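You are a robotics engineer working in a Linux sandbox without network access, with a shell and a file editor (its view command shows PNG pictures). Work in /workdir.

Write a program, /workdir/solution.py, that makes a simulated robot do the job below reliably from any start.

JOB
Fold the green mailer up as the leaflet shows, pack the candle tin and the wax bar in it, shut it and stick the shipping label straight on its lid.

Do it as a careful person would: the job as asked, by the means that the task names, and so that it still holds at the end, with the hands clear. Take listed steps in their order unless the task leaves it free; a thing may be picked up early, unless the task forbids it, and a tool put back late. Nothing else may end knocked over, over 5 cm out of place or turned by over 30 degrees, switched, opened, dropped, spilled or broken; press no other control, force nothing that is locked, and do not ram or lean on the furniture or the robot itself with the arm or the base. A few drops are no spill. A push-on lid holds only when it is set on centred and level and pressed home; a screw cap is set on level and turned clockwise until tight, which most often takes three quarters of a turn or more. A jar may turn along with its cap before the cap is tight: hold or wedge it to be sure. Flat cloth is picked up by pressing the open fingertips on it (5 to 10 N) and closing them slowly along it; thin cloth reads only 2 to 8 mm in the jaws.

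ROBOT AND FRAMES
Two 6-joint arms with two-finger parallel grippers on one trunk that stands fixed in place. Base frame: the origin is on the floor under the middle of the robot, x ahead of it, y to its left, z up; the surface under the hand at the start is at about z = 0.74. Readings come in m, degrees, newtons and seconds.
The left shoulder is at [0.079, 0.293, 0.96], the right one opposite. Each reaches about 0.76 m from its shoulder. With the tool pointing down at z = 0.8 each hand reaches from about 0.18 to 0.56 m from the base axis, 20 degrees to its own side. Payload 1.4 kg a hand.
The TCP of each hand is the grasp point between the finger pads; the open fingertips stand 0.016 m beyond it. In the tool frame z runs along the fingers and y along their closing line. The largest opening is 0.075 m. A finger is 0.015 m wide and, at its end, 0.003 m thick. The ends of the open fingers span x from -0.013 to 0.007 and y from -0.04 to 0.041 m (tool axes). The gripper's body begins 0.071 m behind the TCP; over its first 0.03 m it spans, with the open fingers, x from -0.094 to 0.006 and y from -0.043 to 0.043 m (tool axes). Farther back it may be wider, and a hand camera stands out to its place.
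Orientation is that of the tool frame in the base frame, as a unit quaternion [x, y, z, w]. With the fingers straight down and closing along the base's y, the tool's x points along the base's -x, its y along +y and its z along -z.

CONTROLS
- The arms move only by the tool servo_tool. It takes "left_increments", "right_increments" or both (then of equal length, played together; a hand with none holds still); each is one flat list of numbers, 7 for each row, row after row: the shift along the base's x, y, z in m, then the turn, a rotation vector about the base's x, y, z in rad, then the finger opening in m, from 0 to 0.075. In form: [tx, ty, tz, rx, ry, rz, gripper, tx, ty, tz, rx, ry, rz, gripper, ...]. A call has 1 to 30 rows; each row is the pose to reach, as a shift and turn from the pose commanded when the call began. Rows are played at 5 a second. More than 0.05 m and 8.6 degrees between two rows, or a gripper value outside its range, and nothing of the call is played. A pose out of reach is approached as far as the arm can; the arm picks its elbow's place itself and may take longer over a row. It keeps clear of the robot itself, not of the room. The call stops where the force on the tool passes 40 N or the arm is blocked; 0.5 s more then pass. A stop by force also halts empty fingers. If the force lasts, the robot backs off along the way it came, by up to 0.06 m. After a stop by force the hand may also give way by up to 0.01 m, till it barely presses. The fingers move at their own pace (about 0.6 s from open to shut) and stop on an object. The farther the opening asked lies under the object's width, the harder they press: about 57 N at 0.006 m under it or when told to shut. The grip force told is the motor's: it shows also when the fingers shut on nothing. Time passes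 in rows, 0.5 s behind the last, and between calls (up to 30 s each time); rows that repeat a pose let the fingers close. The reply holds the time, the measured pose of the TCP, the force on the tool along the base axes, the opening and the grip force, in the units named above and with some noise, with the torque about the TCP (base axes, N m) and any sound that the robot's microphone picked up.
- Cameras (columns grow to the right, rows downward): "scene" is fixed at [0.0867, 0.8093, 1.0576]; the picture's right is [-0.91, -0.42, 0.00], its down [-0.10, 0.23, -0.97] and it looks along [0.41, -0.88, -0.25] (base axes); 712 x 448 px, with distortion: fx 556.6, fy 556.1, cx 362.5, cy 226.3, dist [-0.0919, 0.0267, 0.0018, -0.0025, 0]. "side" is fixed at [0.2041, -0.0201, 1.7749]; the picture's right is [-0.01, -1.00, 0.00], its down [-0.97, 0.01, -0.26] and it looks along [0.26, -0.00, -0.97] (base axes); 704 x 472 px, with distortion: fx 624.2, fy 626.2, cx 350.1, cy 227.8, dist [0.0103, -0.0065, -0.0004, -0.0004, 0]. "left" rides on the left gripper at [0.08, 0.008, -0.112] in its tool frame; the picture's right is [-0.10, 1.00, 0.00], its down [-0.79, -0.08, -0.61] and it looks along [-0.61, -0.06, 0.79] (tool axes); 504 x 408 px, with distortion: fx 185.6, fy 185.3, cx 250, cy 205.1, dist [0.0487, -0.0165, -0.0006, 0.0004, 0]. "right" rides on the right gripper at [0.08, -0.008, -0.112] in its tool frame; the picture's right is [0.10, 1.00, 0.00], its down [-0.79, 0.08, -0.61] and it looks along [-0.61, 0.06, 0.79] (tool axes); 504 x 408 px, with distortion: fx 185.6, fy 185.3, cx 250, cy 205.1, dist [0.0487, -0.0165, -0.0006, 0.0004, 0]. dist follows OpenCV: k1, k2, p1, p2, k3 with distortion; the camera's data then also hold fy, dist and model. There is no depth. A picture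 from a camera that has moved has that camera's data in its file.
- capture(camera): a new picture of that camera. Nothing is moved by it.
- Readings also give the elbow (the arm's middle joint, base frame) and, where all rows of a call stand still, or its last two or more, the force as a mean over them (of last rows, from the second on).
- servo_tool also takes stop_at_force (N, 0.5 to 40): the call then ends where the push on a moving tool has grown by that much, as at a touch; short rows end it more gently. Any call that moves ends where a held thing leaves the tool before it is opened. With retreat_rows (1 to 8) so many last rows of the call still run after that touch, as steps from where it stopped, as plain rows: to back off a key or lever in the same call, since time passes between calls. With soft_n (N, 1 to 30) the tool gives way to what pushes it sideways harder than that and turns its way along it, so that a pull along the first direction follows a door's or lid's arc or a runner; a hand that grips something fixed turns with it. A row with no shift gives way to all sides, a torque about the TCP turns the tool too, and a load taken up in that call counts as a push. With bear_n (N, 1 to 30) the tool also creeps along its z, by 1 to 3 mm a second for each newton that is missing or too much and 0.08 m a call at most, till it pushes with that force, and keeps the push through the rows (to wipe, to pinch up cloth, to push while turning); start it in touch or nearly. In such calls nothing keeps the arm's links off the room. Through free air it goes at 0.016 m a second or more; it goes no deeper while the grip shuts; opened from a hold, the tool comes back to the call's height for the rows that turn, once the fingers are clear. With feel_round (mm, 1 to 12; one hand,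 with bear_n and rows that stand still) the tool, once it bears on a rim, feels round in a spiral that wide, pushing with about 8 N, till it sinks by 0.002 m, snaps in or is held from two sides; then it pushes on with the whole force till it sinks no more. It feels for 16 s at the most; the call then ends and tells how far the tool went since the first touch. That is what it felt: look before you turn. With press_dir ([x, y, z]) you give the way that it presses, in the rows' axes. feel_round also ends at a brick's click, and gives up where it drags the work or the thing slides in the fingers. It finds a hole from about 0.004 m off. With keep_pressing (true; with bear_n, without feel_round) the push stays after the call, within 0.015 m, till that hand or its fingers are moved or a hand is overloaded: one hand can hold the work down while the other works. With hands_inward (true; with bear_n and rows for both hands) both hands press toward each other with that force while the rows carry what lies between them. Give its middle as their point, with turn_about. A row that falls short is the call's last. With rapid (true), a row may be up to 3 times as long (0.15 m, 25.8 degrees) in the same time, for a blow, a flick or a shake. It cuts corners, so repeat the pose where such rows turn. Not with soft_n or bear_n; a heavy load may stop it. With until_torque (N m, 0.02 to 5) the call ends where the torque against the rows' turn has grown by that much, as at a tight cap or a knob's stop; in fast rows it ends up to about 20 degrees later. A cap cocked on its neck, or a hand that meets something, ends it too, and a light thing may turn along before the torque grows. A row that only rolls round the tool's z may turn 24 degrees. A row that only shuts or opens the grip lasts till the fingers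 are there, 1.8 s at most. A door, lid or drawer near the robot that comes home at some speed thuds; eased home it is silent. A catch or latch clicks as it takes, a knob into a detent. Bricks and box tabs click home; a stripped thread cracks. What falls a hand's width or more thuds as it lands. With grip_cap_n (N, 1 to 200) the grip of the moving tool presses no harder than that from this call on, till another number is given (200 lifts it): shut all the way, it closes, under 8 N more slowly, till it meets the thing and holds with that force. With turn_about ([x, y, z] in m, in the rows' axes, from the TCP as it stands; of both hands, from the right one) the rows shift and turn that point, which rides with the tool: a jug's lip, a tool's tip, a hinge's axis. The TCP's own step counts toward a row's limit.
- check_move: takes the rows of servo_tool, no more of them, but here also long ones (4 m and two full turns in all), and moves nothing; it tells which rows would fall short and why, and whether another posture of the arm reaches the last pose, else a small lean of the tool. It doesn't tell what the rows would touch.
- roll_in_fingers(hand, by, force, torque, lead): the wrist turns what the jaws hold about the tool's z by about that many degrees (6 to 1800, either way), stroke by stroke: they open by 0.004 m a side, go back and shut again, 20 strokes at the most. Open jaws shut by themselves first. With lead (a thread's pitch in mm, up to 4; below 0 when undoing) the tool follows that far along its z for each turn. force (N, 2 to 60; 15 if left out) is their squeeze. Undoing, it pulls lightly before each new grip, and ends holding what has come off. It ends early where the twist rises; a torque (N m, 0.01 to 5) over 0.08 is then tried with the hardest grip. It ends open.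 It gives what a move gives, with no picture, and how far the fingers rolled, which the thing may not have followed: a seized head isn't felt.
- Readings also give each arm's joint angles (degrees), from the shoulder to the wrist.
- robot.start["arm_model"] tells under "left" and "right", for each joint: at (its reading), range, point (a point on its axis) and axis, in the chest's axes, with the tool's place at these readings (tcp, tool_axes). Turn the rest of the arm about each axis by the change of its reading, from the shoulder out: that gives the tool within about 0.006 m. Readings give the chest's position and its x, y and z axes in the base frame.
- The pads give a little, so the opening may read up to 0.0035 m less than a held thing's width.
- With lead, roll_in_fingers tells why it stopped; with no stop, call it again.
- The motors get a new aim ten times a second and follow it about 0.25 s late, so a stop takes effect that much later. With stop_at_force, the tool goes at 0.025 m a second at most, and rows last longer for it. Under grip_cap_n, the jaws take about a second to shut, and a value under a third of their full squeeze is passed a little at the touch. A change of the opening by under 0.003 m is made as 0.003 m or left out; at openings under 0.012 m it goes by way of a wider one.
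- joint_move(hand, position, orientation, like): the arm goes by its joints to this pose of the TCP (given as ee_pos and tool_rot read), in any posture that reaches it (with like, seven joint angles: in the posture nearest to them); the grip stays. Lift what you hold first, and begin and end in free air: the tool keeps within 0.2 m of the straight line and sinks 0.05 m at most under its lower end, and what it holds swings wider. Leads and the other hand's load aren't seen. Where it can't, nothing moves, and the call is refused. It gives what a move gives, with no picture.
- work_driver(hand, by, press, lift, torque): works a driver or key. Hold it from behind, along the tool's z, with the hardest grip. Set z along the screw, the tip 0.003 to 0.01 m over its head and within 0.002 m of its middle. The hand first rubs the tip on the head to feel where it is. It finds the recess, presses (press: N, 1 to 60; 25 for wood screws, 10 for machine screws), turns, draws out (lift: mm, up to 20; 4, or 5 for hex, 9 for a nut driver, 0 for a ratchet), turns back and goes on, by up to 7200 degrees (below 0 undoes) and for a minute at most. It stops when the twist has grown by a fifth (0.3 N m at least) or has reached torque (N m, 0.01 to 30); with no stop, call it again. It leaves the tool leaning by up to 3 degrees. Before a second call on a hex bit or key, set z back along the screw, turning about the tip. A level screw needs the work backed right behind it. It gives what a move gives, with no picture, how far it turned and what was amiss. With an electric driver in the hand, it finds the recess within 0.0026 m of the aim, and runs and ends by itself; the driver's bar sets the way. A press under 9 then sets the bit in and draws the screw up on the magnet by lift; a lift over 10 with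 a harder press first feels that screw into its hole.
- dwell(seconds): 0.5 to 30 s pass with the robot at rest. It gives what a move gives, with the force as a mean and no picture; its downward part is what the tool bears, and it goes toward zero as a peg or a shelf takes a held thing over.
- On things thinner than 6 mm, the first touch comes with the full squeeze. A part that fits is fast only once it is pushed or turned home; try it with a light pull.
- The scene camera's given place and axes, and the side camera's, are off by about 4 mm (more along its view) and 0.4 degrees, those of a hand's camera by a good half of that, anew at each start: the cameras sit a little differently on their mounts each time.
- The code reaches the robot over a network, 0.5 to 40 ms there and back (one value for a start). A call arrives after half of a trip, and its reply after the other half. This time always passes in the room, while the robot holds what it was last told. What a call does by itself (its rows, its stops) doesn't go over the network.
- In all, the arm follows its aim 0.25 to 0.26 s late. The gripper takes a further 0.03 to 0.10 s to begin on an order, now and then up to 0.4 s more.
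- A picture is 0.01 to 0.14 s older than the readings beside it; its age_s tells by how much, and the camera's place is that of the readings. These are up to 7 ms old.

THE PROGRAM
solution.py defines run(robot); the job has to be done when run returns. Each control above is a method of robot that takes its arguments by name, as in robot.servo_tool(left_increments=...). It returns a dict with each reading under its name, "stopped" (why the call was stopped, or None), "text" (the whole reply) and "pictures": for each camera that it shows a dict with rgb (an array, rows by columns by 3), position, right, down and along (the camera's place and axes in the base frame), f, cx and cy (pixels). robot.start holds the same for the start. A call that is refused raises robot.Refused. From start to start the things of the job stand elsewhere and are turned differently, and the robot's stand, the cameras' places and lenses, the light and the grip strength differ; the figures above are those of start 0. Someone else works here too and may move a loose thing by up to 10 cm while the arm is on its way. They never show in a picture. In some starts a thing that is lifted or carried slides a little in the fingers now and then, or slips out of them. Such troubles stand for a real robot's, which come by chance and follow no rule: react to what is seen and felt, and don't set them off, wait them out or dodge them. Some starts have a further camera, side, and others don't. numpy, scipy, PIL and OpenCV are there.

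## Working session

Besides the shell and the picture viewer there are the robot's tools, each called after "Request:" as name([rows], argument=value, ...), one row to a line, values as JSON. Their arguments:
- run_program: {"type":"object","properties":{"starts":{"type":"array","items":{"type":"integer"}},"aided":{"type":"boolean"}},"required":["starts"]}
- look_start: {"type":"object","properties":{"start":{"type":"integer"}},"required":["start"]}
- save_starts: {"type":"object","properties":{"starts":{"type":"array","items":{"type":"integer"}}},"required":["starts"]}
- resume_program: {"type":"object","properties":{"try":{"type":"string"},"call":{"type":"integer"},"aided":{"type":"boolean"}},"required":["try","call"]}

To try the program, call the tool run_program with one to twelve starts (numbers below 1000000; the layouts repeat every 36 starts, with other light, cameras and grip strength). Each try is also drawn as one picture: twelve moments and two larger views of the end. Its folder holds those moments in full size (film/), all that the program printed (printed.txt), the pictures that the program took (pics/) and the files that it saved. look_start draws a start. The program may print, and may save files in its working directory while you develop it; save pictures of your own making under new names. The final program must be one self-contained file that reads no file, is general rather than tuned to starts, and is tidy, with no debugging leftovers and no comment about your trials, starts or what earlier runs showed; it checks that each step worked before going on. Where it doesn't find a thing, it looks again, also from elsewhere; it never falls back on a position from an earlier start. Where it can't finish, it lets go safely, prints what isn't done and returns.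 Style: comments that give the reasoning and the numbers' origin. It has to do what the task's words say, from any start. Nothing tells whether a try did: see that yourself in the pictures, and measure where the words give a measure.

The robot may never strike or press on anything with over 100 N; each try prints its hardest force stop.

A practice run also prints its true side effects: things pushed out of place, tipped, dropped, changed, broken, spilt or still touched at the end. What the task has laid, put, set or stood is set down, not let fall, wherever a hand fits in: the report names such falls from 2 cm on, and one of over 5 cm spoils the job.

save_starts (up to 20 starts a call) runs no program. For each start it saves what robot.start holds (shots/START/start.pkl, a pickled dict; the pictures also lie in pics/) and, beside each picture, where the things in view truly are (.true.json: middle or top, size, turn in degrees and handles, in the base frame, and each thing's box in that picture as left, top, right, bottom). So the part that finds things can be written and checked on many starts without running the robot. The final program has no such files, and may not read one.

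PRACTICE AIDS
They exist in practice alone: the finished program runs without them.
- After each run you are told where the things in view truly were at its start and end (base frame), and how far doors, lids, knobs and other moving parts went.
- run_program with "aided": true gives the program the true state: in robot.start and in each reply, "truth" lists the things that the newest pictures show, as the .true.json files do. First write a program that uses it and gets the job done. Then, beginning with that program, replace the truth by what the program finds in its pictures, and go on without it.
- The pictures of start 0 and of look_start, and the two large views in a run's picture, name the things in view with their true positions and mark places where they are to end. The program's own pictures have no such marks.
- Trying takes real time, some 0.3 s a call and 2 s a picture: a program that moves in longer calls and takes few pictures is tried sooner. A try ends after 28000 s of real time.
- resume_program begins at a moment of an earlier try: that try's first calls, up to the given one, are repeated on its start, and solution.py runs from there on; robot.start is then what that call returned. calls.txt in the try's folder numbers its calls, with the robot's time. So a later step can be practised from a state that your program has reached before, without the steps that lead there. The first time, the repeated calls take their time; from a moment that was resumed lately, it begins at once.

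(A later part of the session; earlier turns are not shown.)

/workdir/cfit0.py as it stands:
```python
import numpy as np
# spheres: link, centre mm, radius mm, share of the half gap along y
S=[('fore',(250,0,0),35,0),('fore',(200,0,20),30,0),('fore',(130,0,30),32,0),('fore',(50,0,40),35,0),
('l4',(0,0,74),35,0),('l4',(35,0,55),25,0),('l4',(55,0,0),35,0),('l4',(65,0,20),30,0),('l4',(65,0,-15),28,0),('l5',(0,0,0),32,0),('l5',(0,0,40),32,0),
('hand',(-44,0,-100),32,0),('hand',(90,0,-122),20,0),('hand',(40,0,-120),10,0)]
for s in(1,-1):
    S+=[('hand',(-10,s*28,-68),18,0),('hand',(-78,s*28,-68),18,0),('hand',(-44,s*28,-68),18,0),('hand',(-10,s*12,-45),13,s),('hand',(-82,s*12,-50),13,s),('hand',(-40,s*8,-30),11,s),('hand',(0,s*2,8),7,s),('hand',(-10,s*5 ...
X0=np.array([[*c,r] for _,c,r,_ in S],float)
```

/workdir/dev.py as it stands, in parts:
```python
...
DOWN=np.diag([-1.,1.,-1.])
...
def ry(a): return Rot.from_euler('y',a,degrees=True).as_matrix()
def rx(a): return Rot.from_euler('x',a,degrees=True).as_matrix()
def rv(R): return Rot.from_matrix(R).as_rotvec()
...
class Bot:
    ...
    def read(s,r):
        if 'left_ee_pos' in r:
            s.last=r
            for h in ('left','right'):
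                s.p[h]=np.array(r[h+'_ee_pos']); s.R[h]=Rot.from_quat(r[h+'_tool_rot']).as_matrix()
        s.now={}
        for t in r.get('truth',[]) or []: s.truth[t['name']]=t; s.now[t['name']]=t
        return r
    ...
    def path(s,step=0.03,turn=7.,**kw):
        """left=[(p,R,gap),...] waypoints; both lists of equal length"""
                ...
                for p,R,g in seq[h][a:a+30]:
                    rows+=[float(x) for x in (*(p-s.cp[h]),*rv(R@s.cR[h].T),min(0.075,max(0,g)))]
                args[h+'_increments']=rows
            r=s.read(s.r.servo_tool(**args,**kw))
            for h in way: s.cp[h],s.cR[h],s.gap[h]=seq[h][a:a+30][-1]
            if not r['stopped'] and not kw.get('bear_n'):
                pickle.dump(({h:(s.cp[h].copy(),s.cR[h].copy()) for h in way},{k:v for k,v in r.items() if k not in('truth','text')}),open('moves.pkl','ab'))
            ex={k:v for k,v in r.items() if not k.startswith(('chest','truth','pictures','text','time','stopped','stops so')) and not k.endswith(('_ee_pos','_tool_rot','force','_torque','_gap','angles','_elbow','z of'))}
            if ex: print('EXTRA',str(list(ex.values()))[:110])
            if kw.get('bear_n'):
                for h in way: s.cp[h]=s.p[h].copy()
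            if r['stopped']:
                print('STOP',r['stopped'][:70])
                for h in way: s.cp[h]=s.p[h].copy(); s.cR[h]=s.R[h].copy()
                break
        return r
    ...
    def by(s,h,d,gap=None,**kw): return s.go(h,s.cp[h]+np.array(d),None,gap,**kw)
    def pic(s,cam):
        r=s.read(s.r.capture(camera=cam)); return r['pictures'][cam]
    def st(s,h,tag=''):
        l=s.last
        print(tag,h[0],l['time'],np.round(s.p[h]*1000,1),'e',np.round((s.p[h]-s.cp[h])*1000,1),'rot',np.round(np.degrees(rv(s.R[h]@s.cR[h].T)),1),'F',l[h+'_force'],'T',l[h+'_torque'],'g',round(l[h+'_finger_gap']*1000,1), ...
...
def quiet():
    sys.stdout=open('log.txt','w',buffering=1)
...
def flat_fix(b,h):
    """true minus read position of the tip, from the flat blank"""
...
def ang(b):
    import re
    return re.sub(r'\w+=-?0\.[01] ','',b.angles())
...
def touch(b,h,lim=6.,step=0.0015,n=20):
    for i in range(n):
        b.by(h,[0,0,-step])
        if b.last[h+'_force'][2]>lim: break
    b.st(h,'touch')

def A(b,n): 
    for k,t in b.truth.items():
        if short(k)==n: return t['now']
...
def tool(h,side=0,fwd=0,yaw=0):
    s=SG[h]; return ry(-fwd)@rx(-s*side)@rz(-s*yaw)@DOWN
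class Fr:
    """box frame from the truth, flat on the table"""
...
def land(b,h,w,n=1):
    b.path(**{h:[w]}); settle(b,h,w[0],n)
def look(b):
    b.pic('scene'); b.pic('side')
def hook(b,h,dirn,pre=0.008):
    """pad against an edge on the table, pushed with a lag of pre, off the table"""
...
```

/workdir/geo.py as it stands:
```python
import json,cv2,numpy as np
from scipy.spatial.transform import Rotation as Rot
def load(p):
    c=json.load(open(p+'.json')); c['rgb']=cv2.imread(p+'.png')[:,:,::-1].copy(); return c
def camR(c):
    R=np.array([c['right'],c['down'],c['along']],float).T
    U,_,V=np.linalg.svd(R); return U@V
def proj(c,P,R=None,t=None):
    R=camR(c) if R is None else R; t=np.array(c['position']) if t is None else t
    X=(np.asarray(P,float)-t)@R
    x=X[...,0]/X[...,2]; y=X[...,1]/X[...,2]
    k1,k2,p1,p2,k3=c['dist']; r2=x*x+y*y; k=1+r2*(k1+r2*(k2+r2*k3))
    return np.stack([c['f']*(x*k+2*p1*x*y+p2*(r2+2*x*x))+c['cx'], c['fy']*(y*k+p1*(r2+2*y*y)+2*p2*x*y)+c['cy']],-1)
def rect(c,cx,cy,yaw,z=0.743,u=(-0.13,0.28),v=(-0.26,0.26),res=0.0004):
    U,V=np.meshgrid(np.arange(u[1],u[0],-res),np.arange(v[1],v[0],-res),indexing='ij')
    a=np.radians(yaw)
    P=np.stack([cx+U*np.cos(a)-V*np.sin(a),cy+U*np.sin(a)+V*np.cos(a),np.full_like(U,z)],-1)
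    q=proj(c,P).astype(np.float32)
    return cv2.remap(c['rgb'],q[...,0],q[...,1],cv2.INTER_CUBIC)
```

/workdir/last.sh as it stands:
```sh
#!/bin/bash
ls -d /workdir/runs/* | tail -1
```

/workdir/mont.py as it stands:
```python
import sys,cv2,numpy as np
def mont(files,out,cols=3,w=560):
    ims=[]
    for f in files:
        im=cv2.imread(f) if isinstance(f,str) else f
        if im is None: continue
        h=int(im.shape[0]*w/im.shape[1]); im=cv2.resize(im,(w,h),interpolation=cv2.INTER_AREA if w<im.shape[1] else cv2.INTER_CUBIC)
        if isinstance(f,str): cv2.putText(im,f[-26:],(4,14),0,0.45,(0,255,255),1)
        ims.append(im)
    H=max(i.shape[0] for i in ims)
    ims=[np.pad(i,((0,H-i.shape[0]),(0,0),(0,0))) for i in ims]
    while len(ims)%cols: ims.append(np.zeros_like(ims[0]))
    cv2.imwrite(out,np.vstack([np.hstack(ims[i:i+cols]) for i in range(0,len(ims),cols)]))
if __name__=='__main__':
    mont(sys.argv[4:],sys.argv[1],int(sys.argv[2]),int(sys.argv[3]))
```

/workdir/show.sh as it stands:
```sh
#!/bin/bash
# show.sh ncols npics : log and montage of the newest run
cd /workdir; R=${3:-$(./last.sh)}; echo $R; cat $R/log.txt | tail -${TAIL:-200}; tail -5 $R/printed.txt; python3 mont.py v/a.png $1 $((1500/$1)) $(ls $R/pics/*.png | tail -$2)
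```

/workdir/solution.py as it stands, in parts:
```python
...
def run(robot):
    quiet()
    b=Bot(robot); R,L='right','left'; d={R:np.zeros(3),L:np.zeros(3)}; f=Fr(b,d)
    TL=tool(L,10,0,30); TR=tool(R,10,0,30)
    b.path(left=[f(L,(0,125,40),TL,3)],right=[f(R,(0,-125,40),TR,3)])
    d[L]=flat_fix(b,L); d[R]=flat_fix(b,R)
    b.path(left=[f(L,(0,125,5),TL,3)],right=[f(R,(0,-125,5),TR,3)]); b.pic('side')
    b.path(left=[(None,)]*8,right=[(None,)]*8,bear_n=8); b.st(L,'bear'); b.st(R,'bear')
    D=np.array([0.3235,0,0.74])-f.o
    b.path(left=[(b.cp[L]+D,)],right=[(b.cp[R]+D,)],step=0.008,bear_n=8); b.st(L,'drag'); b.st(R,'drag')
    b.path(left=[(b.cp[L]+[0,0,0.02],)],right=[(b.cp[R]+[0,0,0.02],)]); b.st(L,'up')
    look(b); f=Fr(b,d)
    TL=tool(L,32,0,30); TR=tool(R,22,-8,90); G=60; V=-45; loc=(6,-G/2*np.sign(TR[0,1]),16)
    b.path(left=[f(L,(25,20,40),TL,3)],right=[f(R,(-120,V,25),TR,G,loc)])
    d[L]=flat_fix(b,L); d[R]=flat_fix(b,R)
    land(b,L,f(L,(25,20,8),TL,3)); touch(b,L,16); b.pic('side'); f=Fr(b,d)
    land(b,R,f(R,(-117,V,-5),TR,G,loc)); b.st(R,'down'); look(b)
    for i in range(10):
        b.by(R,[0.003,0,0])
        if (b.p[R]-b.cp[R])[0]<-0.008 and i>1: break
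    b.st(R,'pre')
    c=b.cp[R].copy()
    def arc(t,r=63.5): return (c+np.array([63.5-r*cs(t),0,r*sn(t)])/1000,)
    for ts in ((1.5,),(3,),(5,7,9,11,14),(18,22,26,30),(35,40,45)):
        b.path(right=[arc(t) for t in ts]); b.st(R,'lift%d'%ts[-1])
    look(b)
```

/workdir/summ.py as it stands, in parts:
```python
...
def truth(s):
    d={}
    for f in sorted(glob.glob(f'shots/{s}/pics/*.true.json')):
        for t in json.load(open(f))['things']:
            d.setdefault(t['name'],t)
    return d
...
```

Request:
run_program(starts=[0], aided=true)

```text
start 0: the program ran to its end; ended at 34 s after 43 calls; force stops 2, the hardest at 49 N; side effects: sp mailer is still touched; picture: runs/029_start0/film.png
truly, at the start (base frame, m): green mailer middle [0.432, -0.019, 0.741], turned -91.0 degrees; candle tin middle [0.351, 0.291, 0.75], turned -88.0 degrees; green mailer inside top [0.436, -0.02, 0.743], turned -91.0 degrees; wax bar middle [0.488, 0.309, 0.749], turned -94.0 degrees; shipping label middle [0.538, -0.319, 0.815], turned -87.0 degrees; green mailer right front ear middle [0.354, -0.128, 0.741], turned to -0.0 degrees (shut 90.0, open 0.0); green mailer front wall middle [0.354, -0.018, 0.741], turned to 0.0 degrees (shut 90.0, open 0.0); green mailer left inner wall middle [0.435, 0.174, 0.741], turned to -0.0 degrees (shut 90.0, open 0.0); green mailer left front ear middle [0.358, 0.092, 0.741], turned to -0.0 degrees (shut 90.0, open 0.0); green mailer left wall top middle [0.435, 0.14, 0.741], turned to -0.0 degrees (shut 90.0, open 0.0); green mailer left outer wall middle [0.434, 0.106, 0.741], turned to -0.0 degrees (shut 90.0, open 0.0); green mailer right outer wall middle [0.43, -0.144, 0.741], turned to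 -0.0 degrees (shut 90.0, open 0.0); green mailer right wall top middle [0.43, -0.179, 0.741], turned to -0.0 degrees (shut 90.0, open 0.0); green mailer right inner wall middle [0.429, -0.213, 0.741], turned to -0.0 degrees (shut 90.0, open 0.0); green mailer left back ear middle [0.51, 0.089, 0.741], turned to 0.0 degrees (shut 90.0, open 0.0); green mailer right back ear middle [0.507, -0.131, 0.741], turned to 0.0 degrees (shut 90.0, open 0.0)
truly, at the end (base frame, m): green mailer middle [0.377, -0.022, 0.741], turned -90.0 degrees; candle tin middle [0.351, 0.291, 0.75], turned -88.0 degrees; green mailer inside top [0.381, -0.022, 0.743], turned -90.0 degrees; wax bar middle [0.488, 0.309, 0.749], turned -94.0 degrees; shipping label middle [0.538, -0.319, 0.815], turned -87.0 degrees; green mailer front wall middle [0.299, -0.022, 0.742], turned to 0.0 degrees (shut 90.0, open 0.0); green mailer back wall middle [0.455, -0.023, 0.742], turned to 0.0 degrees (shut 90.0, open 0.0); green mailer left outer wall middle [0.378, 0.103, 0.742], turned to 0.0 degrees (shut 90.0, open 0.0); green mailer right front ear middle [0.3, -0.132, 0.742], turned to 0.0 degrees (shut 90.0, open 0.0); green mailer left back ear middle [0.454, 0.087, 0.742], turned to 0.0 degrees (shut 90.0, open 0.0); green mailer left front ear middle [0.301, 0.089, 0.742], turned to 0.0 degrees (shut 90.0, open 0.0); green mailer left wall top middle [0.378, 0.138, 0.742], turned to 0.2 degrees (shut 90.0, open 0.0); green mailer right outer wall middle [0.376, -0.147, 0.742], turned to 0.0 degrees (shut 90.0, open 0.0); green mailer lid middle [0.531, -0.023, 0.742], turned to -0.0 degrees (shut 90.0, open 0.0); green mailer left inner wall middle [0.378, 0.172, 0.742], turned to -0.0 degrees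 (shut 90.0, open 0.0); green mailer right wall top middle [0.376, -0.182, 0.742], turned to 0.1 degrees (shut 90.0, open 0.0)
truly, parts that move: green mailer right front ear turns from 90 (shut) to 0 (open) degrees: -0 at the start, -0 to -0 on the way, 0 at the end; green mailer front wall turns from 90 (shut) to 0 (open) degrees: 0 at the start, 0 to 0 on the way, 0 at the end; green mailer left inner wall turns from 90 (shut) to 0 (open) degrees: -0 at the start, -0 to -0 on the way, -0 at the end; green mailer left front ear turns from 90 (shut) to 0 (open) degrees: -0 at the start, -0 to -0 on the way, 0 at the end; green mailer left wall top turns from 90 (shut) to 0 (open) degrees: -0 at the start, -0 to 0.2 on the way, 0.2 at the end; green mailer left outer wall turns from 90 (shut) to 0 (open) degrees: -0 at the start, -0 to -0 on the way, 0 at the end; green mailer right outer wall turns from 90 (shut) to 0 (open) degrees: -0 at the start, -0 to -0 on the way, 0 at the end; green mailer right wall top turns from 90 (shut) to 0 (open) degrees: -0 at the start, -0 to 0.1 on the way, 0.1 at the end
```

```bash
cd /workdir; ./show.sh 2 4
```

```text
/workdir/runs/029_start0
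fix left 177 0.23 [-0.8244  7.2269  3.6269] [ 0.0281  1.2759 -0.0941]
fix right 221 0.13 [-4.1479 -2.9948  4.0285] [-0.6407  0.4202 -2.522 ]
bear l 7.5 [434.  102.9 758.6] e [0. 0. 0.] rot [ 0.6  0.3 -0.2] F [-0.7, 2.5, 8.9] T [0.08, 0.05, 0.01] g 2.0 0.4  |432 -19 741 y-91 t0
bear r 7.5 [ 432.  -145.3  757.7] e [0. 0. 0.] rot [-0.8  0.4 -0.3] F [-1.9, -2.5, 10.4] T [-0.03, -0.03, 0.0] g 2.0 0.2  |432 -19 741 y-91 t0
drag l 10.8 [351.4 112.3 759.3] e [0. 0. 0.] rot [-1.8 -5.7 -1. ] F [6.8, 0.6, 11.8] T [0.09, 0.01, -0.03] g 2.2 1.2  Ltop=0.2 |367 -8 741 y-91 t0
drag r 10.8 [ 346.7 -123.2  758.6] e [0. 0. 0.] rot [-0.  -5.   0.7] F [7.1, -2.5, 12.3] T [0.02, 0.0, 0.08] g 2.2 0.6  Ltop=0.2 |367 -8 741 y-91 t0
up l 11.5 [330.3 120.3 772.8] e [-21.1   8.   -6.5] rot [-0.  -1.1 -0.6] F [0.0, 0.3, -1.8] T [0.06, -0.08, -0.06] g 2.0 0.0  Ltop=0.2 |363 -8 742 y-90 t0
fix left 151 0.34 [-1.0432  8.8284  0.5977] [0.4154 1.0298 0.1815]
fix right 120 0.11 [ -0.2542 -12.6472   0.6193] [-1.3037  0.524  -1.8965]
touch l 23.3 [381.5   6.7 757.8] e [-30.1   2.4   8.5] rot [-2.3  2.3 -0. ] F [-1.8, 6.5, 17.4] T [0.1, 0.08, -0.02] g 1.7 0.0  Ltop=0.2 |377 -22 741 y-91 t0
STOP stopped in row 1 (right hand): the force on the tool passed its limit 
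STOP stopped in row 1 (right hand): the force on the tool passed its limit 
down r 25.3 [261.8 -53.6 768.3] e [0. 0. 0.] rot [0. 0. 0.] F [1.7, -0.4, 11.9] T [-0.05, -0.29, -0.06] g 59.6 0.1  Ltop=0.2 |377 -22 741 y-91 t0
pre r 28.2 [265.3 -54.9 769.3] e [-8.5 -1.3  1. ] rot [-0.2  1.8 -0.9] F [-6.1, -0.8, 5.7] T [-0.04, -0.12, -0.05] g 59.6 0.1  Ltop=0.2 |377 -22 741 y-91 t0
lift1 r 29.0 [265.3 -54.9 769.6] e [-8.5 -1.3 -0.4] rot [-0.2  1.8 -0.9] F [-2.8, 1.3, 5.4] T [-0.02, -0.11, -0.04] g 59.6 0.0  Ltop=0.2 |377 -22 741 y-91 t0
lift3 r 29.7 [265.3 -54.8 770. ] e [-8.6 -1.2 -1.6] rot [-0.2  1.8 -0.7] F [-2.0, 1.7, 2.4] T [-0.05, -0.11, -0.02] g 59.6 0.1  Ltop=0.2 |377 -22 741 y-91 t0
lift14 r 31.2 [276.7 -54.8 778.9] e [ 1.  -1.2 -4.8] rot [-0.2 -0.6 -0.2] F [-0.2, 0.7, -2.6] T [0.05, 0.01, 0.0] g 59.9 0.0  Ltop=0.2 |377 -22 741 y-90 t0
lift30 r 32.5 [284.  -54.  794.8] e [ 1.7 -0.4 -5.2] rot [-0.3 -0.8 -0.3] F [0.0, 1.1, -2.9] T [0.04, 0.01, 0.0] g 59.9 0.1  Ltop=0.2 |377 -22 741 y-90 t0
lift45 r 33.7 [293.9 -54.2 808. ] e [ 1.5 -0.6 -5.2] rot [-0.4 -0.8 -0.4] F [-0.2, 1.1, -2.3] T [0.07, 0.0, -0.07] g 59.9 0.1  Ltop=0.2 |377 -22 741 y-90 t0
```

```bash
cd /workdir; python3 - <<'EOF'
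s=open('dev.py').read()
s=s.replace("for h in way: s.cp[h]=s.p[h].copy()\n            if r['stopped']:","for h in way: z=s.cR[h][:,2]; s.cp[h]=s.cp[h]+z*(s.p[h][2]-0.003-s.cp[h][2])/z[2]\n            if r['stopped']:")
s=s.replace("if ex: print('EXTRA'","if ex and any(ex.values()): print('EXTRA'")
open('dev.py','w').write(s)
s=open('solution.py').read()
a=s.index("    b.path(left=[(None,)]*8"); e=s.index("    look(b); f=Fr(b,d)")
s=s[:a]+'''    b.path(left=[(None,)]*8,right=[(None,)]*8,bear_n=5); b.st(L,'bear'); b.st(R,'bear')
    for i in range(5):
        D=np.array([0.3235,0,0.74])-Fr(b,d).o
        if np.linalg.norm(D)<0.005: break
        b.path(left=[(b.cp[L]+D,)],right=[(b.cp[R]+D,)],step=0.008,bear_n=5); b.st(L,'drag'); b.st(R,'drag')
    b.path(left=[(np.r_[b.p[L][:2],b.cp[L][2]],)],right=[(np.r_[b.p[R][:2],b.cp[R][2]],)]); b.st(L,'unl')
    b.path(left=[(b.cp[L]+[0,0,0.025],)],right=[(b.cp[R]+[0,0,0.025],)]); b.st(L,'up'); b.st(R,'up')
'''+s[e:]
open('solution.py','w').write(s)
EOF
python3 dry.py 0 2>&1 | tail -5
```

```text
DRY call 8 line [14] {'jl': (1, 0, [-105.0, -10.0, 174.0, 7.0, 2.0, -74.0]), 'bl': (-158, 13, ''), 'br': (-158, 0, '')}
DRY call 9 line [15] {'jl': (4, 0, [-146.0, 2.0, 163.0, 9.0, 8.0, -114.0]), 'bl': (-158, 0, ''), 'br': (-158, 0, '')}
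DRY call 10 line [16] {'jl': (4, 0, [-146.0, -6.0, 161.0, 20.0, 8.0, -114.0]), 'bl': (-133, 0, ''), 'br': (-133, 0, '')}
DRY call 11 line [19] {'bl': (-133, 0, ''), 'br': (-135, 4, ''), 'jl': (4, 3, [-98.0, -23.0, 171.0, 17.0, 2.0, -67.0])}
calls 34
```

Request:
run_program(starts=[0], aided=true)

```text
start 0: the program ran to its end; ended at 35 s after 43 calls; force stops 2, the hardest at 48 N; side effects: sp mailer is still touched; picture: runs/030_start0/film.png
truly, at the start (base frame, m): green mailer middle [0.432, -0.019, 0.741], turned -91.0 degrees; candle tin middle [0.351, 0.291, 0.75], turned -88.0 degrees; green mailer inside top [0.436, -0.02, 0.743], turned -91.0 degrees; wax bar middle [0.488, 0.309, 0.749], turned -94.0 degrees; shipping label middle [0.538, -0.319, 0.815], turned -87.0 degrees; green mailer right front ear middle [0.354, -0.128, 0.741], turned to -0.0 degrees (shut 90.0, open 0.0); green mailer front wall middle [0.354, -0.018, 0.741], turned to 0.0 degrees (shut 90.0, open 0.0); green mailer left inner wall middle [0.435, 0.174, 0.741], turned to -0.0 degrees (shut 90.0, open 0.0); green mailer left front ear middle [0.358, 0.092, 0.741], turned to -0.0 degrees (shut 90.0, open 0.0); green mailer left wall top middle [0.435, 0.14, 0.741], turned to -0.0 degrees (shut 90.0, open 0.0); green mailer left outer wall middle [0.434, 0.106, 0.741], turned to -0.0 degrees (shut 90.0, open 0.0); green mailer right outer wall middle [0.43, -0.144, 0.741], turned to -0.0 degrees (shut 90.0, open 0.0); green mailer right wall top middle [0.43, -0.179, 0.741], turned to -0.0 degrees (shut 90.0, open 0.0); green mailer right inner wall middle [0.429, -0.213, 0.741], turned to -0.0 degrees (shut 90.0, open 0.0); green mailer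 left back ear middle [0.51, 0.089, 0.741], turned to 0.0 degrees (shut 90.0, open 0.0); green mailer right back ear middle [0.507, -0.131, 0.741], turned to 0.0 degrees (shut 90.0, open 0.0)
truly, at the end (base frame, m): green mailer middle [0.327, -0.005, 0.741], turned -91.0 degrees; candle tin middle [0.351, 0.291, 0.75], turned -88.0 degrees; green mailer inside top [0.331, -0.005, 0.743], turned -91.0 degrees; wax bar middle [0.488, 0.309, 0.749], turned -94.0 degrees; shipping label middle [0.538, -0.319, 0.815], turned -87.0 degrees; green mailer back wall middle [0.405, -0.005, 0.742], turned to 0.0 degrees (shut 90.0, open 0.0); green mailer front wall middle [0.249, -0.004, 0.741], turned to -0.0 degrees (shut 90.0, open 0.0); green mailer right front ear middle [0.249, -0.114, 0.742], turned to 0.0 degrees (shut 90.0, open 0.0); green mailer left back ear middle [0.404, 0.105, 0.742], turned to 0.0 degrees (shut 90.0, open 0.0); green mailer left outer wall middle [0.328, 0.12, 0.742], turned to 0.0 degrees (shut 90.0, open 0.0); green mailer right outer wall middle [0.325, -0.13, 0.741], turned to -0.0 degrees (shut 90.0, open 0.0); green mailer lid middle [0.481, -0.006, 0.742], turned to -0.0 degrees (shut 90.0, open 0.0); green mailer left front ear middle [0.252, 0.106, 0.742], turned to 0.0 degrees (shut 90.0, open 0.0); green mailer left wall top middle [0.329, 0.155, 0.742], turned to 0.1 degrees (shut 90.0, open 0.0); green mailer right wall top middle [0.325, -0.164, 0.742], turned to 0.1 degrees (shut 90.0, open 0.0); green mailer right back ear middle [0.402, -0.115, 0.742], turned to 0.0 degrees (shut 90.0, open 0.0)
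truly, parts that move: green mailer right front ear turns from 90 (shut) to 0 (open) degrees: -0 at the start, -0 to -0 on the way, 0 at the end; green mailer front wall turns from 90 (shut) to 0 (open) degrees: 0 at the start, 0 to 0 on the way, -0 at the end; green mailer left inner wall turns from 90 (shut) to 0 (open) degrees: -0 at the start, -0 to -0 on the way, 0 at the end; green mailer left front ear turns from 90 (shut) to 0 (open) degrees: -0 at the start, -0 to -0 on the way, 0 at the end; green mailer left wall top turns from 90 (shut) to 0 (open) degrees: -0 at the start, -0 to 0.1 on the way, 0.1 at the end; green mailer left outer wall turns from 90 (shut) to 0 (open) degrees: -0 at the start, -0 to -0 on the way, 0 at the end; green mailer right outer wall turns from 90 (shut) to 0 (open) degrees: -0 at the start, -0 to -0 on the way, -0 at the end; green mailer right wall top turns from 90 (shut) to 0 (open) degrees: -0 at the start, -0 to 0.1 on the way, 0.1 at the end
```

```bash
cd /workdir; ./show.sh 2 4
```

```text
/workdir/runs/030_start0
fix left 173 0.19 [-0.7684  7.2804  3.5818] [ 0.0102  1.2754 -0.1139]
fix right 221 0.13 [-4.1479 -2.9948  4.0285] [-0.6407  0.4202 -2.522 ]
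bear l 7.5 [434.5 102.8 758.8] e [-0.5  1.6  3. ] rot [ 0.5  0.  -0.2] F [-3.8, 3.4, 7.2] T [0.04, -0.02, 0.0] g 2.2 0.2  |432 -19 741 y-91 t0
bear r 7.5 [ 433.7 -145.   758.2] e [-0.2 -1.5  3. ] rot [-0.7 -0.  -0.3] F [-3.7, -3.1, 7.5] T [-0.05, -0.02, 0.0] g 2.0 0.2  |432 -19 741 y-91 t0
drag l 10.8 [343.3 114.6 759.5] e [16.8 -5.8  3. ] rot [-1.3 -3.9 -0.9] F [6.5, -0.8, 8.3] T [0.04, 0.0, -0.07] g 2.2 0.1  |358 -7 741 y-91 t0
drag r 10.8 [ 341.6 -123.3  759.2] e [16.2  1.4  3. ] rot [ 0.  -3.8  0.7] F [5.3, -1.6, 8.9] T [-0.02, -0.03, 0.13] g 2.2 1.8  |358 -7 741 y-91 t0
drag l 12.3 [308.4 120.4 759.9] e [16.4 -7.   3. ] rot [-1.6 -3.7 -0.8] F [5.7, 0.2, 8.0] T [0.06, -0.02, -0.06] g 2.0 0.6  |327 -2 741 y-91 t0
drag r 12.3 [ 304.4 -115.3  759.5] e [13.5  2.4  3. ] rot [ 0.1 -3.5  0.6] F [5.0, -0.2, 7.3] T [-0.05, 0.03, 0.09] g 2.2 1.3  |327 -2 741 y-91 t0
unl l 13.0 [311.8 119.8 759.4] e [ 3.4 -0.6  2.5] rot [-0.  -1.1 -0.6] F [-2.0, 1.6, 5.8] T [0.01, -0.06, -0.02] g 2.0 0.0  |327 -2 741 y-91 t0
up l 13.8 [311.2 119.9 779.6] e [ 2.8 -0.5 -2.3] rot [-0.  -1.1 -0.6] F [0.9, 0.3, -2.6] T [-0.01, -0.09, -0.05] g 2.0 0.0  |327 -2 742 y-91 t0
up r 13.8 [ 307.4 -114.6  779.8] e [ 3.   0.7 -1.7] rot [-0.3 -1.2 -0. ] F [0.5, 0.3, -3.3] T [-0.01, -0.09, 0.04] g 2.0 0.1  |327 -2 742 y-91 t0
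fix left 134 0.2 [0.1921 8.5143 0.1471] [ 0.3587  1.0032 -0.625 ]
fix right 85 0.17 [ -0.337  -12.2422   0.6191] [-1.4722  0.5182 -2.5827]
touch l 24.4 [352.7  15.  759.1] e [-1.  -1.3  8.7] rot [-0.9  0.9 -0.1] F [2.0, 6.1, 16.7] T [0.15, 0.11, -0.04] g 1.7 0.0  |327 -4 741 y-91 t0
STOP stopped in row 1 (right hand): the force on the tool passed its limit 
STOP stopped in row 1 (right hand): the force on the tool passed its limit 
down r 26.4 [241.7 -42.7 765.8] e [0. 0. 0.] rot [0. 0. 0.] F [-0.3, -0.9, 11.9] T [-0.15, -0.35, -0.06] g 59.9 0.1  |327 -4 741 y-91 t0
pre r 29.4 [245.5 -43.9 766.7] e [-8.2 -1.2  0.9] rot [-0.3  2.3 -0.6] F [-5.4, -1.5, 10.0] T [-0.09, -0.26, -0.08] g 59.6 0.0  |327 -4 741 y-91 t0
lift1 r 30.1 [245.6 -43.9 767.1] e [-8.1 -1.2 -0.4] rot [-0.3  2.3 -0.6] F [-2.8, 0.4, 7.9] T [-0.06, -0.25, -0.07] g 59.6 0.1  |327 -4 741 y-91 t0
lift3 r 30.9 [245.8 -44.1 767.4] e [-8.  -1.4 -1.7] rot [-0.2  2.1 -0.4] F [-2.3, 0.8, 5.1] T [-0.06, -0.18, -0.07] g 59.6 0.0  |327 -4 741 y-91 t0
lift14 r 32.4 [255.1 -42.5 776.8] e [-0.5  0.2 -4.4] rot [0.2 0.6 0.2] F [0.2, 0.2, -2.9] T [0.04, 0.04, -0.03] g 59.9 0.0  |327 -5 741 y-91 t0
lift30 r 33.7 [260.6 -41.6 792.7] e [-1.6  1.1 -4.9] rot [0.2 0.6 0.2] F [0.3, 1.4, -2.4] T [0.08, 0.0, 0.0] g 59.9 0.0  |327 -5 742 y-91 t0
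lift45 r 34.8 [271.7 -41.8 805.9] e [-0.6  0.9 -4.8] rot [ 0.2  0.3 -0. ] F [0.1, 0.5, -3.2] T [0.05, -0.01, -0.02] g 59.9 0.0  |327 -5 741 y-91 t0
```

```bash
cd /workdir; python3 - <<'EOF'
import geo,numpy as np,cv2,summ,pickle
from scipy.ndimage import map_coordinates
out=[]
for s in range(36):
    c=geo.load(f'/workdir/shots/{s}/pics/000_side'); xs=np.arange(0.15,0.40,0.001); E=[]
    f=c['rgb'].astype(float); f=f[...,0]-f[...,2]+0.5*f[...,0]
    G=0
    for y in np.arange(-0.4,0.4,0.02):
        q=geo.proj(c,np.c_[xs,0*xs+y,0*xs+0.74]); p=map_coordinates(f,[q[:,1],q[:,0]],order=1); G=G+np.clip(p[6:]-p[:-6],-20,30)
    m=summ.truth(s)['green mailer']
    out.append((round(xs[3+G.argmax()],3),s,m['centre'][0],m['yaw']))
for o in sorted(out): print('%.3f s%d x0=%.3f y%.0f'%o,end=' | ')
from mont import mont
mont([geo.load(f'/workdir/shots/{s}/pics/000_{n}')['rgb'][:,:,::-1] for s in (3,19) for n in('side','scene')],'v/a.png',2,700)
EOF
```

```text
0.153 s18 x0=0.521 y128 | 0.153 s20 x0=0.415 y-95 | 0.153 s21 x0=0.461 y-73 | 0.155 s12 x0=0.451 y-62 | 0.155 s30 x0=0.389 y-75 | 0.155 s32 x0=0.462 y-122 | 0.158 s10 x0=0.471 y-116 | 0.160 s2 x0=0.474 y-78 | 0.160 s9 x0=0.513 y105 | 0.161 s35 x0=0.426 y-95 | 0.169 s1 x0=0.480 y-75 | 0.170 s8 x0=0.342 y-88 | 0.179 s15 x0=0.336 y-78 | 0.179 s24 x0=0.322 y-92 | 0.192 s19 x0=0.296 y-94 | 0.193 s3 x0=0.276 y-102 | 0.194 s29 x0=0.378 y-112 | 0.195 s7 x0=0.348 y-67 | 0.198 s26 x0=0.326 y-88 | 0.238 s0 x0=0.432 y-91 | 0.239 s14 x0=0.367 y-109 | 0.239 s17 x0=0.376 y-63 | 0.241 s5 x0=0.376 y-66 | 0.241 s6 x0=0.364 y-99 | 0.245 s11 x0=0.336 y-111 | 0.285 s25 x0=0.415 y-67 | 0.286 s4 x0=0.385 y-77 | 0.289 s33 x0=0.457 y-80 | 0.290 s22 x0=0.482 y57 | 0.293 s28 x0=0.408 y-86 | 0.294 s34 x0=0.416 y-85 | 0.295 s31 x0=0.394 y-102 | 0.340 s16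 x0=0.478 y-62 | 0.341 s23 x0=0.484 y-99 | 0.342 s13 x0=0.488 y118 | 0.347 s27 x0=0.461 y-101 | 
```

View /workdir/v/a.png

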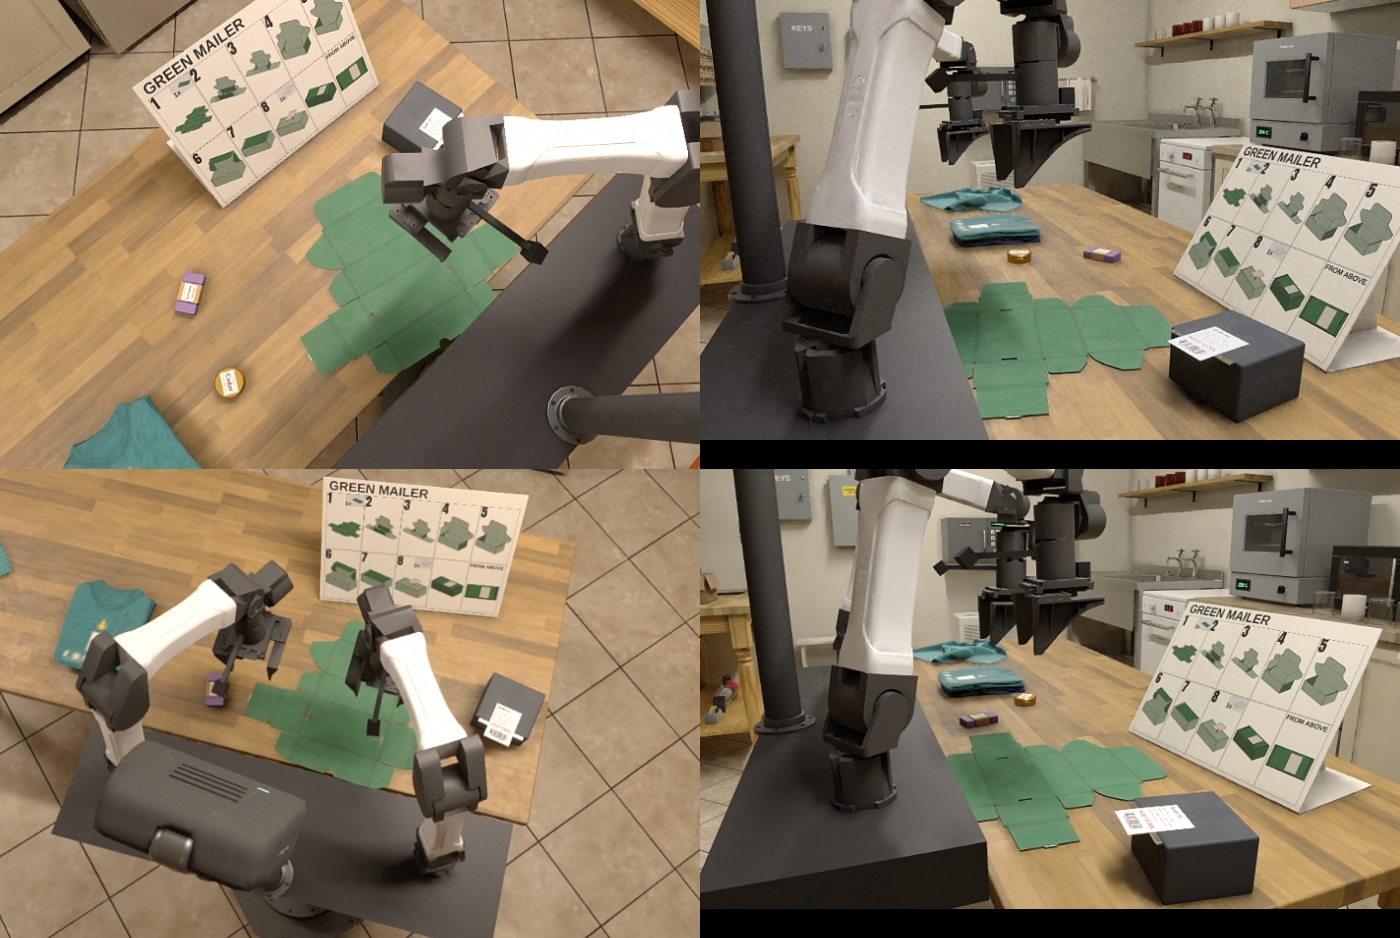

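```bash
cd /workdir; cp solution.py exp_b.py; cat > solution.py <<'EOF'
import sys,re; sys.path.insert(0,'/workdir')
from dev import *
def run(robot):
    quiet()
    b=Bot(robot); R,L='right','left'
    b.path(left=[(np.array([0.35,0.3,0.96]),)])
    for yaw in (80,90,100):
      for side in (0,20,40,55):
        o=[]
        for fwd in (-15,0,8,15):
          for G in (0,30,70):
            T=tool(R,side,fwd,yaw); loc=np.array((6,-G/2*np.sign(T[0,1]),16))/1000; rows=[]
            xs=np.arange(0.265,0.119,-0.005)
            for x in xs: rows+=[float(a) for a in (*(np.array([x,-0.04,0.735])-T@loc-b.cp[R]),*rv(T@b.cR[R].T),G/1000)]
            t=robot.check_move(right_increments=rows)['text']
            m=re.search(r'rows? (\d+)',t) if 'fall short' in t else None
            o.append('%3.0f'%(xs[int(m.group(1))-1]*1000+5) if m else '---')
          o.append('|')
        print(yaw,side,' '.join(o))
    print(t[:400])
EOF
```

```text
(no output)
```

Request:
run_program(starts=[3])

```text
start 3: the program ran to its end; ended at 3 s after 145 calls; force stops 0; side effects: none; picture: runs/031_start3/film.png
truly, at the start (base frame, m): green mailer middle [0.276, 0.021, 0.741], turned -102.0 degrees; candle tin middle [0.39, 0.376, 0.75], turned 152.0 degrees; green mailer inside top [0.28, 0.02, 0.743], turned -102.0 degrees; wax bar middle [0.567, 0.325, 0.749], turned -54.0 degrees; shipping label middle [0.455, -0.239, 0.815], turned -81.0 degrees; folded teal t-shirt middle [0.392, 0.585, 0.771], turned -89.0 degrees; folded blue t-shirt middle [0.395, 0.589, 0.75], turned -91.0 degrees; green mailer right outer wall middle [0.249, -0.101, 0.741], turned to -0.0 degrees (shut 90.0, open 0.0); green mailer right back ear middle [0.327, -0.103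, 0.741], turned to 0.0 degrees (shut 90.0, open 0.0); green mailer back wall middle [0.352, 0.004, 0.741], turned to -0.0 degrees (shut 90.0, open 0.0); green mailer right front ear middle [0.177, -0.07, 0.741], turned to -0.0 degrees (shut 90.0, open 0.0); green mailer front wall middle [0.2, 0.038, 0.741], turned to -0.0 degrees (shut 90.0, open 0.0); green mailer right wall top middle [0.241, -0.135, 0.741], turned to -0.0 degrees (shut 90.0, open 0.0); green mailer right inner wall middle [0.234, -0.168, 0.741], turned to -0.0 degrees (shut 90.0, open 0.0); green mailer right lid wing middle [0.403, -0.114, 0.741], turned to 0.0 degrees (shut 90.0, open 0.0); green mailer lid middle [0.427, -0.012, 0.741], turned to -0.0 degrees (shut 90.0, open 0.0)
truly, at the end (base frame, m): green mailer middle [0.276, 0.021, 0.741], turned -102.0 degrees; candle tin middle [0.39, 0.376, 0.75], turned 152.0 degrees; green mailer inside top [0.28, 0.02, 0.743], turned -102.0 degrees; wax bar middle [0.567, 0.325, 0.749], turned -54.0 degrees; shipping label middle [0.455, -0.239, 0.815], turned -81.0 degrees; green mailer left inner wall middle [0.317, 0.21, 0.741], turned to -0.0 degrees (shut 90.0, open 0.0); green mailer left wall top middle [0.31, 0.177, 0.741], turned to -0.0 degrees (shut 90.0, open 0.0); green mailer right outer wall middle [0.249, -0.101, 0.741], turned to -0.0 degrees (shut 90.0, open 0.0); green mailer right back ear middle [0.327, -0.103, 0.741], turned to 0.0 degrees (shut 90.0, open 0.0); green mailer left outer wall middle [0.303, 0.143, 0.741], turned to -0.0 degrees (shut 90.0, open 0.0); green mailer back wall middle [0.352, 0.004, 0.741], turned to -0.0 degrees (shut 90.0, open 0.0); green mailer right front ear middle [0.177, -0.07, 0.741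], turned to -0.0 degrees (shut 90.0, open 0.0); green mailer front wall middle [0.2, 0.038, 0.741], turned to -0.0 degrees (shut 90.0, open 0.0); green mailer right wall top middle [0.241, -0.135, 0.741], turned to -0.0 degrees (shut 90.0, open 0.0); green mailer left back ear middle [0.374, 0.112, 0.741], turned to 0.0 degrees (shut 90.0, open 0.0); green mailer right inner wall middle [0.234, -0.168, 0.741], turned to -0.0 degrees (shut 90.0, open 0.0)
truly, parts that move: green mailer right outer wall turns from 90 (shut) to 0 (open) degrees: -0 at the start, -0 to -0 on the way, -0 at the end; green mailer right back ear turns from 90 (shut) to 0 (open) degrees: 0 at the start, 0 to 0 on the way, 0 at the end; green mailer back wall turns from 90 (shut) to 0 (open) degrees: -0 at the start, -0 to -0 on the way, -0 at the end; green mailer right front ear turns from 90 (shut) to 0 (open) degrees: -0 at the start, -0 to -0 on the way, -0 at the end; green mailer front wall turns from 90 (shut) to 0 (open) degrees: -0 at the start, -0 to -0 on the way, -0 at the end; green mailer right wall top turns from 90 (shut) to 0 (open) degrees: -0 at the start, -0 to -0 on the way, -0 at the end; green mailer right inner wall turns from 90 (shut) to 0 (open) degrees: -0 at the start, -0 to -0 on the way, -0 at the end; green mailer right lid wing turns from 90 (shut) to 0 (open) degrees: 0 at the start, 0 to 0 on the way, 0 at the end
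```

```bash
cd /workdir; cat $(./last.sh)/log.txt
```

```text
80 0 205 190 175 | 225 210 190 | 235 220 200 | 245 230 210 |
80 20 205 190 175 | 225 210 190 | 235 220 200 | 245 230 210 |
80 40 210 195 175 | 225 210 190 | 235 220 200 | 240 230 210 |
80 55 210 195 175 | 225 210 190 | 230 215 195 | 245 230 210 |
90 0 205 190 175 | 230 210 190 | 240 225 205 | 245 235 215 |
90 20 210 195 175 | 230 210 190 | 240 230 205 | 255 240 220 |
90 40 210 195 175 | 225 210 190 | 245 230 210 | 255 245 225 |
90 55 215 200 175 | 225 210 190 | 245 230 210 | 255 245 225 |
100 0 220 210 190 | 245 230 210 | 255 240 220 | 260 250 230 |
100 20 215 200 180 | 245 230 210 | 255 245 220 | 270 255 235 |
100 40 210 195 180 | 245 225 210 | 260 245 225 | 270 255 240 |
100 55 215 200 180 | 245 225 210 | 260 245 225 | 270 255 240 |
right hand would fall short: row 7, 8, 9, 10, 11, 12, 13, 14, 15, 16, 17, 18, 19, 20, 21, 22, 23, 24, 25, 26, 27, 28, 29, 30 (row 7: the arm would meet the robot's body; short by 0.004 m and 0.0 degrees; no clear posture reaches the last pose from here)
```

```bash
cd /workdir
cat > solution.py <<'EOF'
import sys; sys.path.insert(0,'/workdir')
from dev import *
def run(robot):
    quiet()
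    b=Bot(robot); R,L='right','left'; d={R:np.zeros(3),L:np.zeros(3)}; f=Fr(b,d)
    TR=tool(R,40,0,80); G=24; U=74
    b.path(right=[f(R,(30,-30,50),TR,3)],left=[f(L,(U,140,40),tool(L,40,0,0),G)])
    d[R]=flat_fix(b,R)
    land(b,R,f(R,(30,-30,10),TR,3,(6,0,16))); touch(b,R,18)
    for side,fwd,pres in ((40,0,(6,11)),(50,0,(6,11)),(58,0,(6,11)),(50,6,(6,11)),(50,-6,(6,11))):
        T=rx(-side)@ry(-fwd)@DOWN; loc=(0,G/2,16)
        f=Fr(b,d); b.path(left=[f(L,(U,137,25),T,G,loc)]); d[L]=flat_fix(b,L)
        for pre in pres:
            b.pic('side'); b.pic('left'); f=Fr(b,d)
            land(b,L,f(L,(U,137,7),T,G,loc)); touch(b,L,5.5,0.001); p0=b.p[L].copy()
            hook(b,L,-f.Y[:,1],pre/1000); o=[]
            for i in range(12):
                b.by(L,[0,0,0.0015]); q=(b.p[L]-p0)*1000; a=A(b,'Lbe'); o.append('%.1f/%.1f:%.1f'%(-q[1],q[2],a))
                if a>7 or q[2]>10: break
            print('==',side,fwd,pre,' '.join(o[2:]))
            b.by(L,[0,0.025,0.002]); b.by(L,[0,0,0.01])
            b.path(left=[f(L,(U,122,16),T,G,loc),f(L,(U,122,2),T,G,loc),f(L,(U,130,16),T,G,loc)]); print('rest',ang(b))
EOF
python3 dry.py 0 2>&1 | tail -5
```

```text
calls 513
```

Request:
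run_program(starts=[0], aided=true)

```text
start 0: the program ran to its end; ended at 268 s after 377 calls; force stops 0; side effects: sp mailer is still touched; picture: runs/032_start0/film.png
truly, at the start (base frame, m): green mailer middle [0.432, -0.019, 0.741], turned -91.0 degrees; candle tin middle [0.351, 0.291, 0.75], turned -88.0 degrees; green mailer inside top [0.436, -0.02, 0.743], turned -91.0 degrees; wax bar middle [0.488, 0.309, 0.749], turned -94.0 degrees; shipping label middle [0.538, -0.319, 0.815], turned -87.0 degrees; green mailer right front ear middle [0.354, -0.128, 0.741], turned to -0.0 degrees (shut 90.0, open 0.0); green mailer front wall middle [0.354, -0.018, 0.741], turned to 0.0 degrees (shut 90.0, open 0.0); green mailer left inner wall middle [0.435, 0.174, 0.741], turned to -0.0 degrees (shut 90.0, open 0.0); green mailer left front ear middle [0.358, 0.092, 0.741], turned to -0.0 degrees (shut 90.0, open 0.0); green mailer left wall top middle [0.435, 0.14, 0.741], turned to -0.0 degrees (shut 90.0, open 0.0); green mailer left outer wall middle [0.434, 0.106, 0.741], turned to -0.0 degrees (shut 90.0, open 0.0); green mailer right outer wall middle [0.43, -0.144, 0.741], turned to -0.0 degrees (shut 90.0, open 0.0); green mailer right wall top middle [0.43, -0.179, 0.741], turned to -0.0 degrees (shut 90.0, open 0.0); green mailer right inner wall middle [0.429, -0.213, 0.741], turned to -0.0 degrees (shut 90.0, open 0.0); green mailer left back ear middle [0.51, 0.089, 0.741], turned to 0.0 degrees (shut 90.0, open 0.0); green mailer right back ear middle [0.507, -0.131, 0.741], turned to 0.0 degrees (shut 90.0, open 0.0)
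truly, at the end (base frame, m): green mailer middle [0.436, -0.015, 0.741], turned -92.0 degrees; candle tin middle [0.351, 0.291, 0.75], turned -88.0 degrees; green mailer inside top [0.44, -0.015, 0.743], turned -92.0 degrees; wax bar middle [0.488, 0.309, 0.749], turned -94.0 degrees; shipping label middle [0.538, -0.319, 0.815], turned -87.0 degrees; green mailer left back ear middle [0.517, 0.092, 0.742], turned to 0.0 degrees (shut 90.0, open 0.0); green mailer back wall middle [0.514, -0.018, 0.742], turned to 0.0 degrees (shut 90.0, open 0.0); green mailer left outer wall middle [0.441, 0.11, 0.742], turned to 0.0 degrees (shut 90.0, open 0.0); green mailer left wall top middle [0.443, 0.145, 0.742], turned to -0.0 degrees (shut 90.0, open 0.0); green mailer right back ear middle [0.507, -0.128, 0.742], turned to 0.0 degrees (shut 90.0, open 0.0); green mailer left lid wing middle [0.594, 0.083, 0.742], turned to 0.0 degrees (shut 90.0, open 0.0); green mailer left inner wall middle [0.444, 0.179, 0.742], turned to -0.0 degrees (shut 90.0, open 0.0); green mailer right outer wall middle [0.43, -0.14, 0.742], turned to 0.0 degrees (shut 90.0, open 0.0); green mailer front wall middle [0.358, -0.012, 0.742], turned to -0.0 degrees (shut 90.0, open 0.0); green mailer lid middle [0.59, -0.022, 0.742], turned to 0.0 degrees (shut 90.0, open 0.0); green mailer right wall top middle [0.429, -0.175, 0.742], turned to -0.0 degrees (shut 90.0, open 0.0)
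truly, parts that move: green mailer right front ear turns from 90 (shut) to 0 (open) degrees: -0 at the start, -0 to -0 on the way, -0 at the end; green mailer front wall turns from 90 (shut) to 0 (open) degrees: 0 at the start, 0 to 0 on the way, -0 at the end; green mailer left inner wall turns from 90 (shut) to 0 (open) degrees: -0 at the start, -0 to -0 on the way, -0 at the end; green mailer left front ear turns from 90 (shut) to 0 (open) degrees: -0 at the start, -0 to -0 on the way, -0 at the end; green mailer left wall top turns from 90 (shut) to 0 (open) degrees: -0 at the start, -0 to -0 on the way, -0 at the end; green mailer left outer wall turns from 90 (shut) to 0 (open) degrees: -0 at the start, -0 to -0 on the way, 0 at the end; green mailer right outer wall turns from 90 (shut) to 0 (open) degrees: -0 at the start, -0 to -0 on the way, 0 at the end; green mailer right wall top turns from 90 (shut) to 0 (open) degrees: -0 at the start, -0 to -0 on the way, -0 at the end
```

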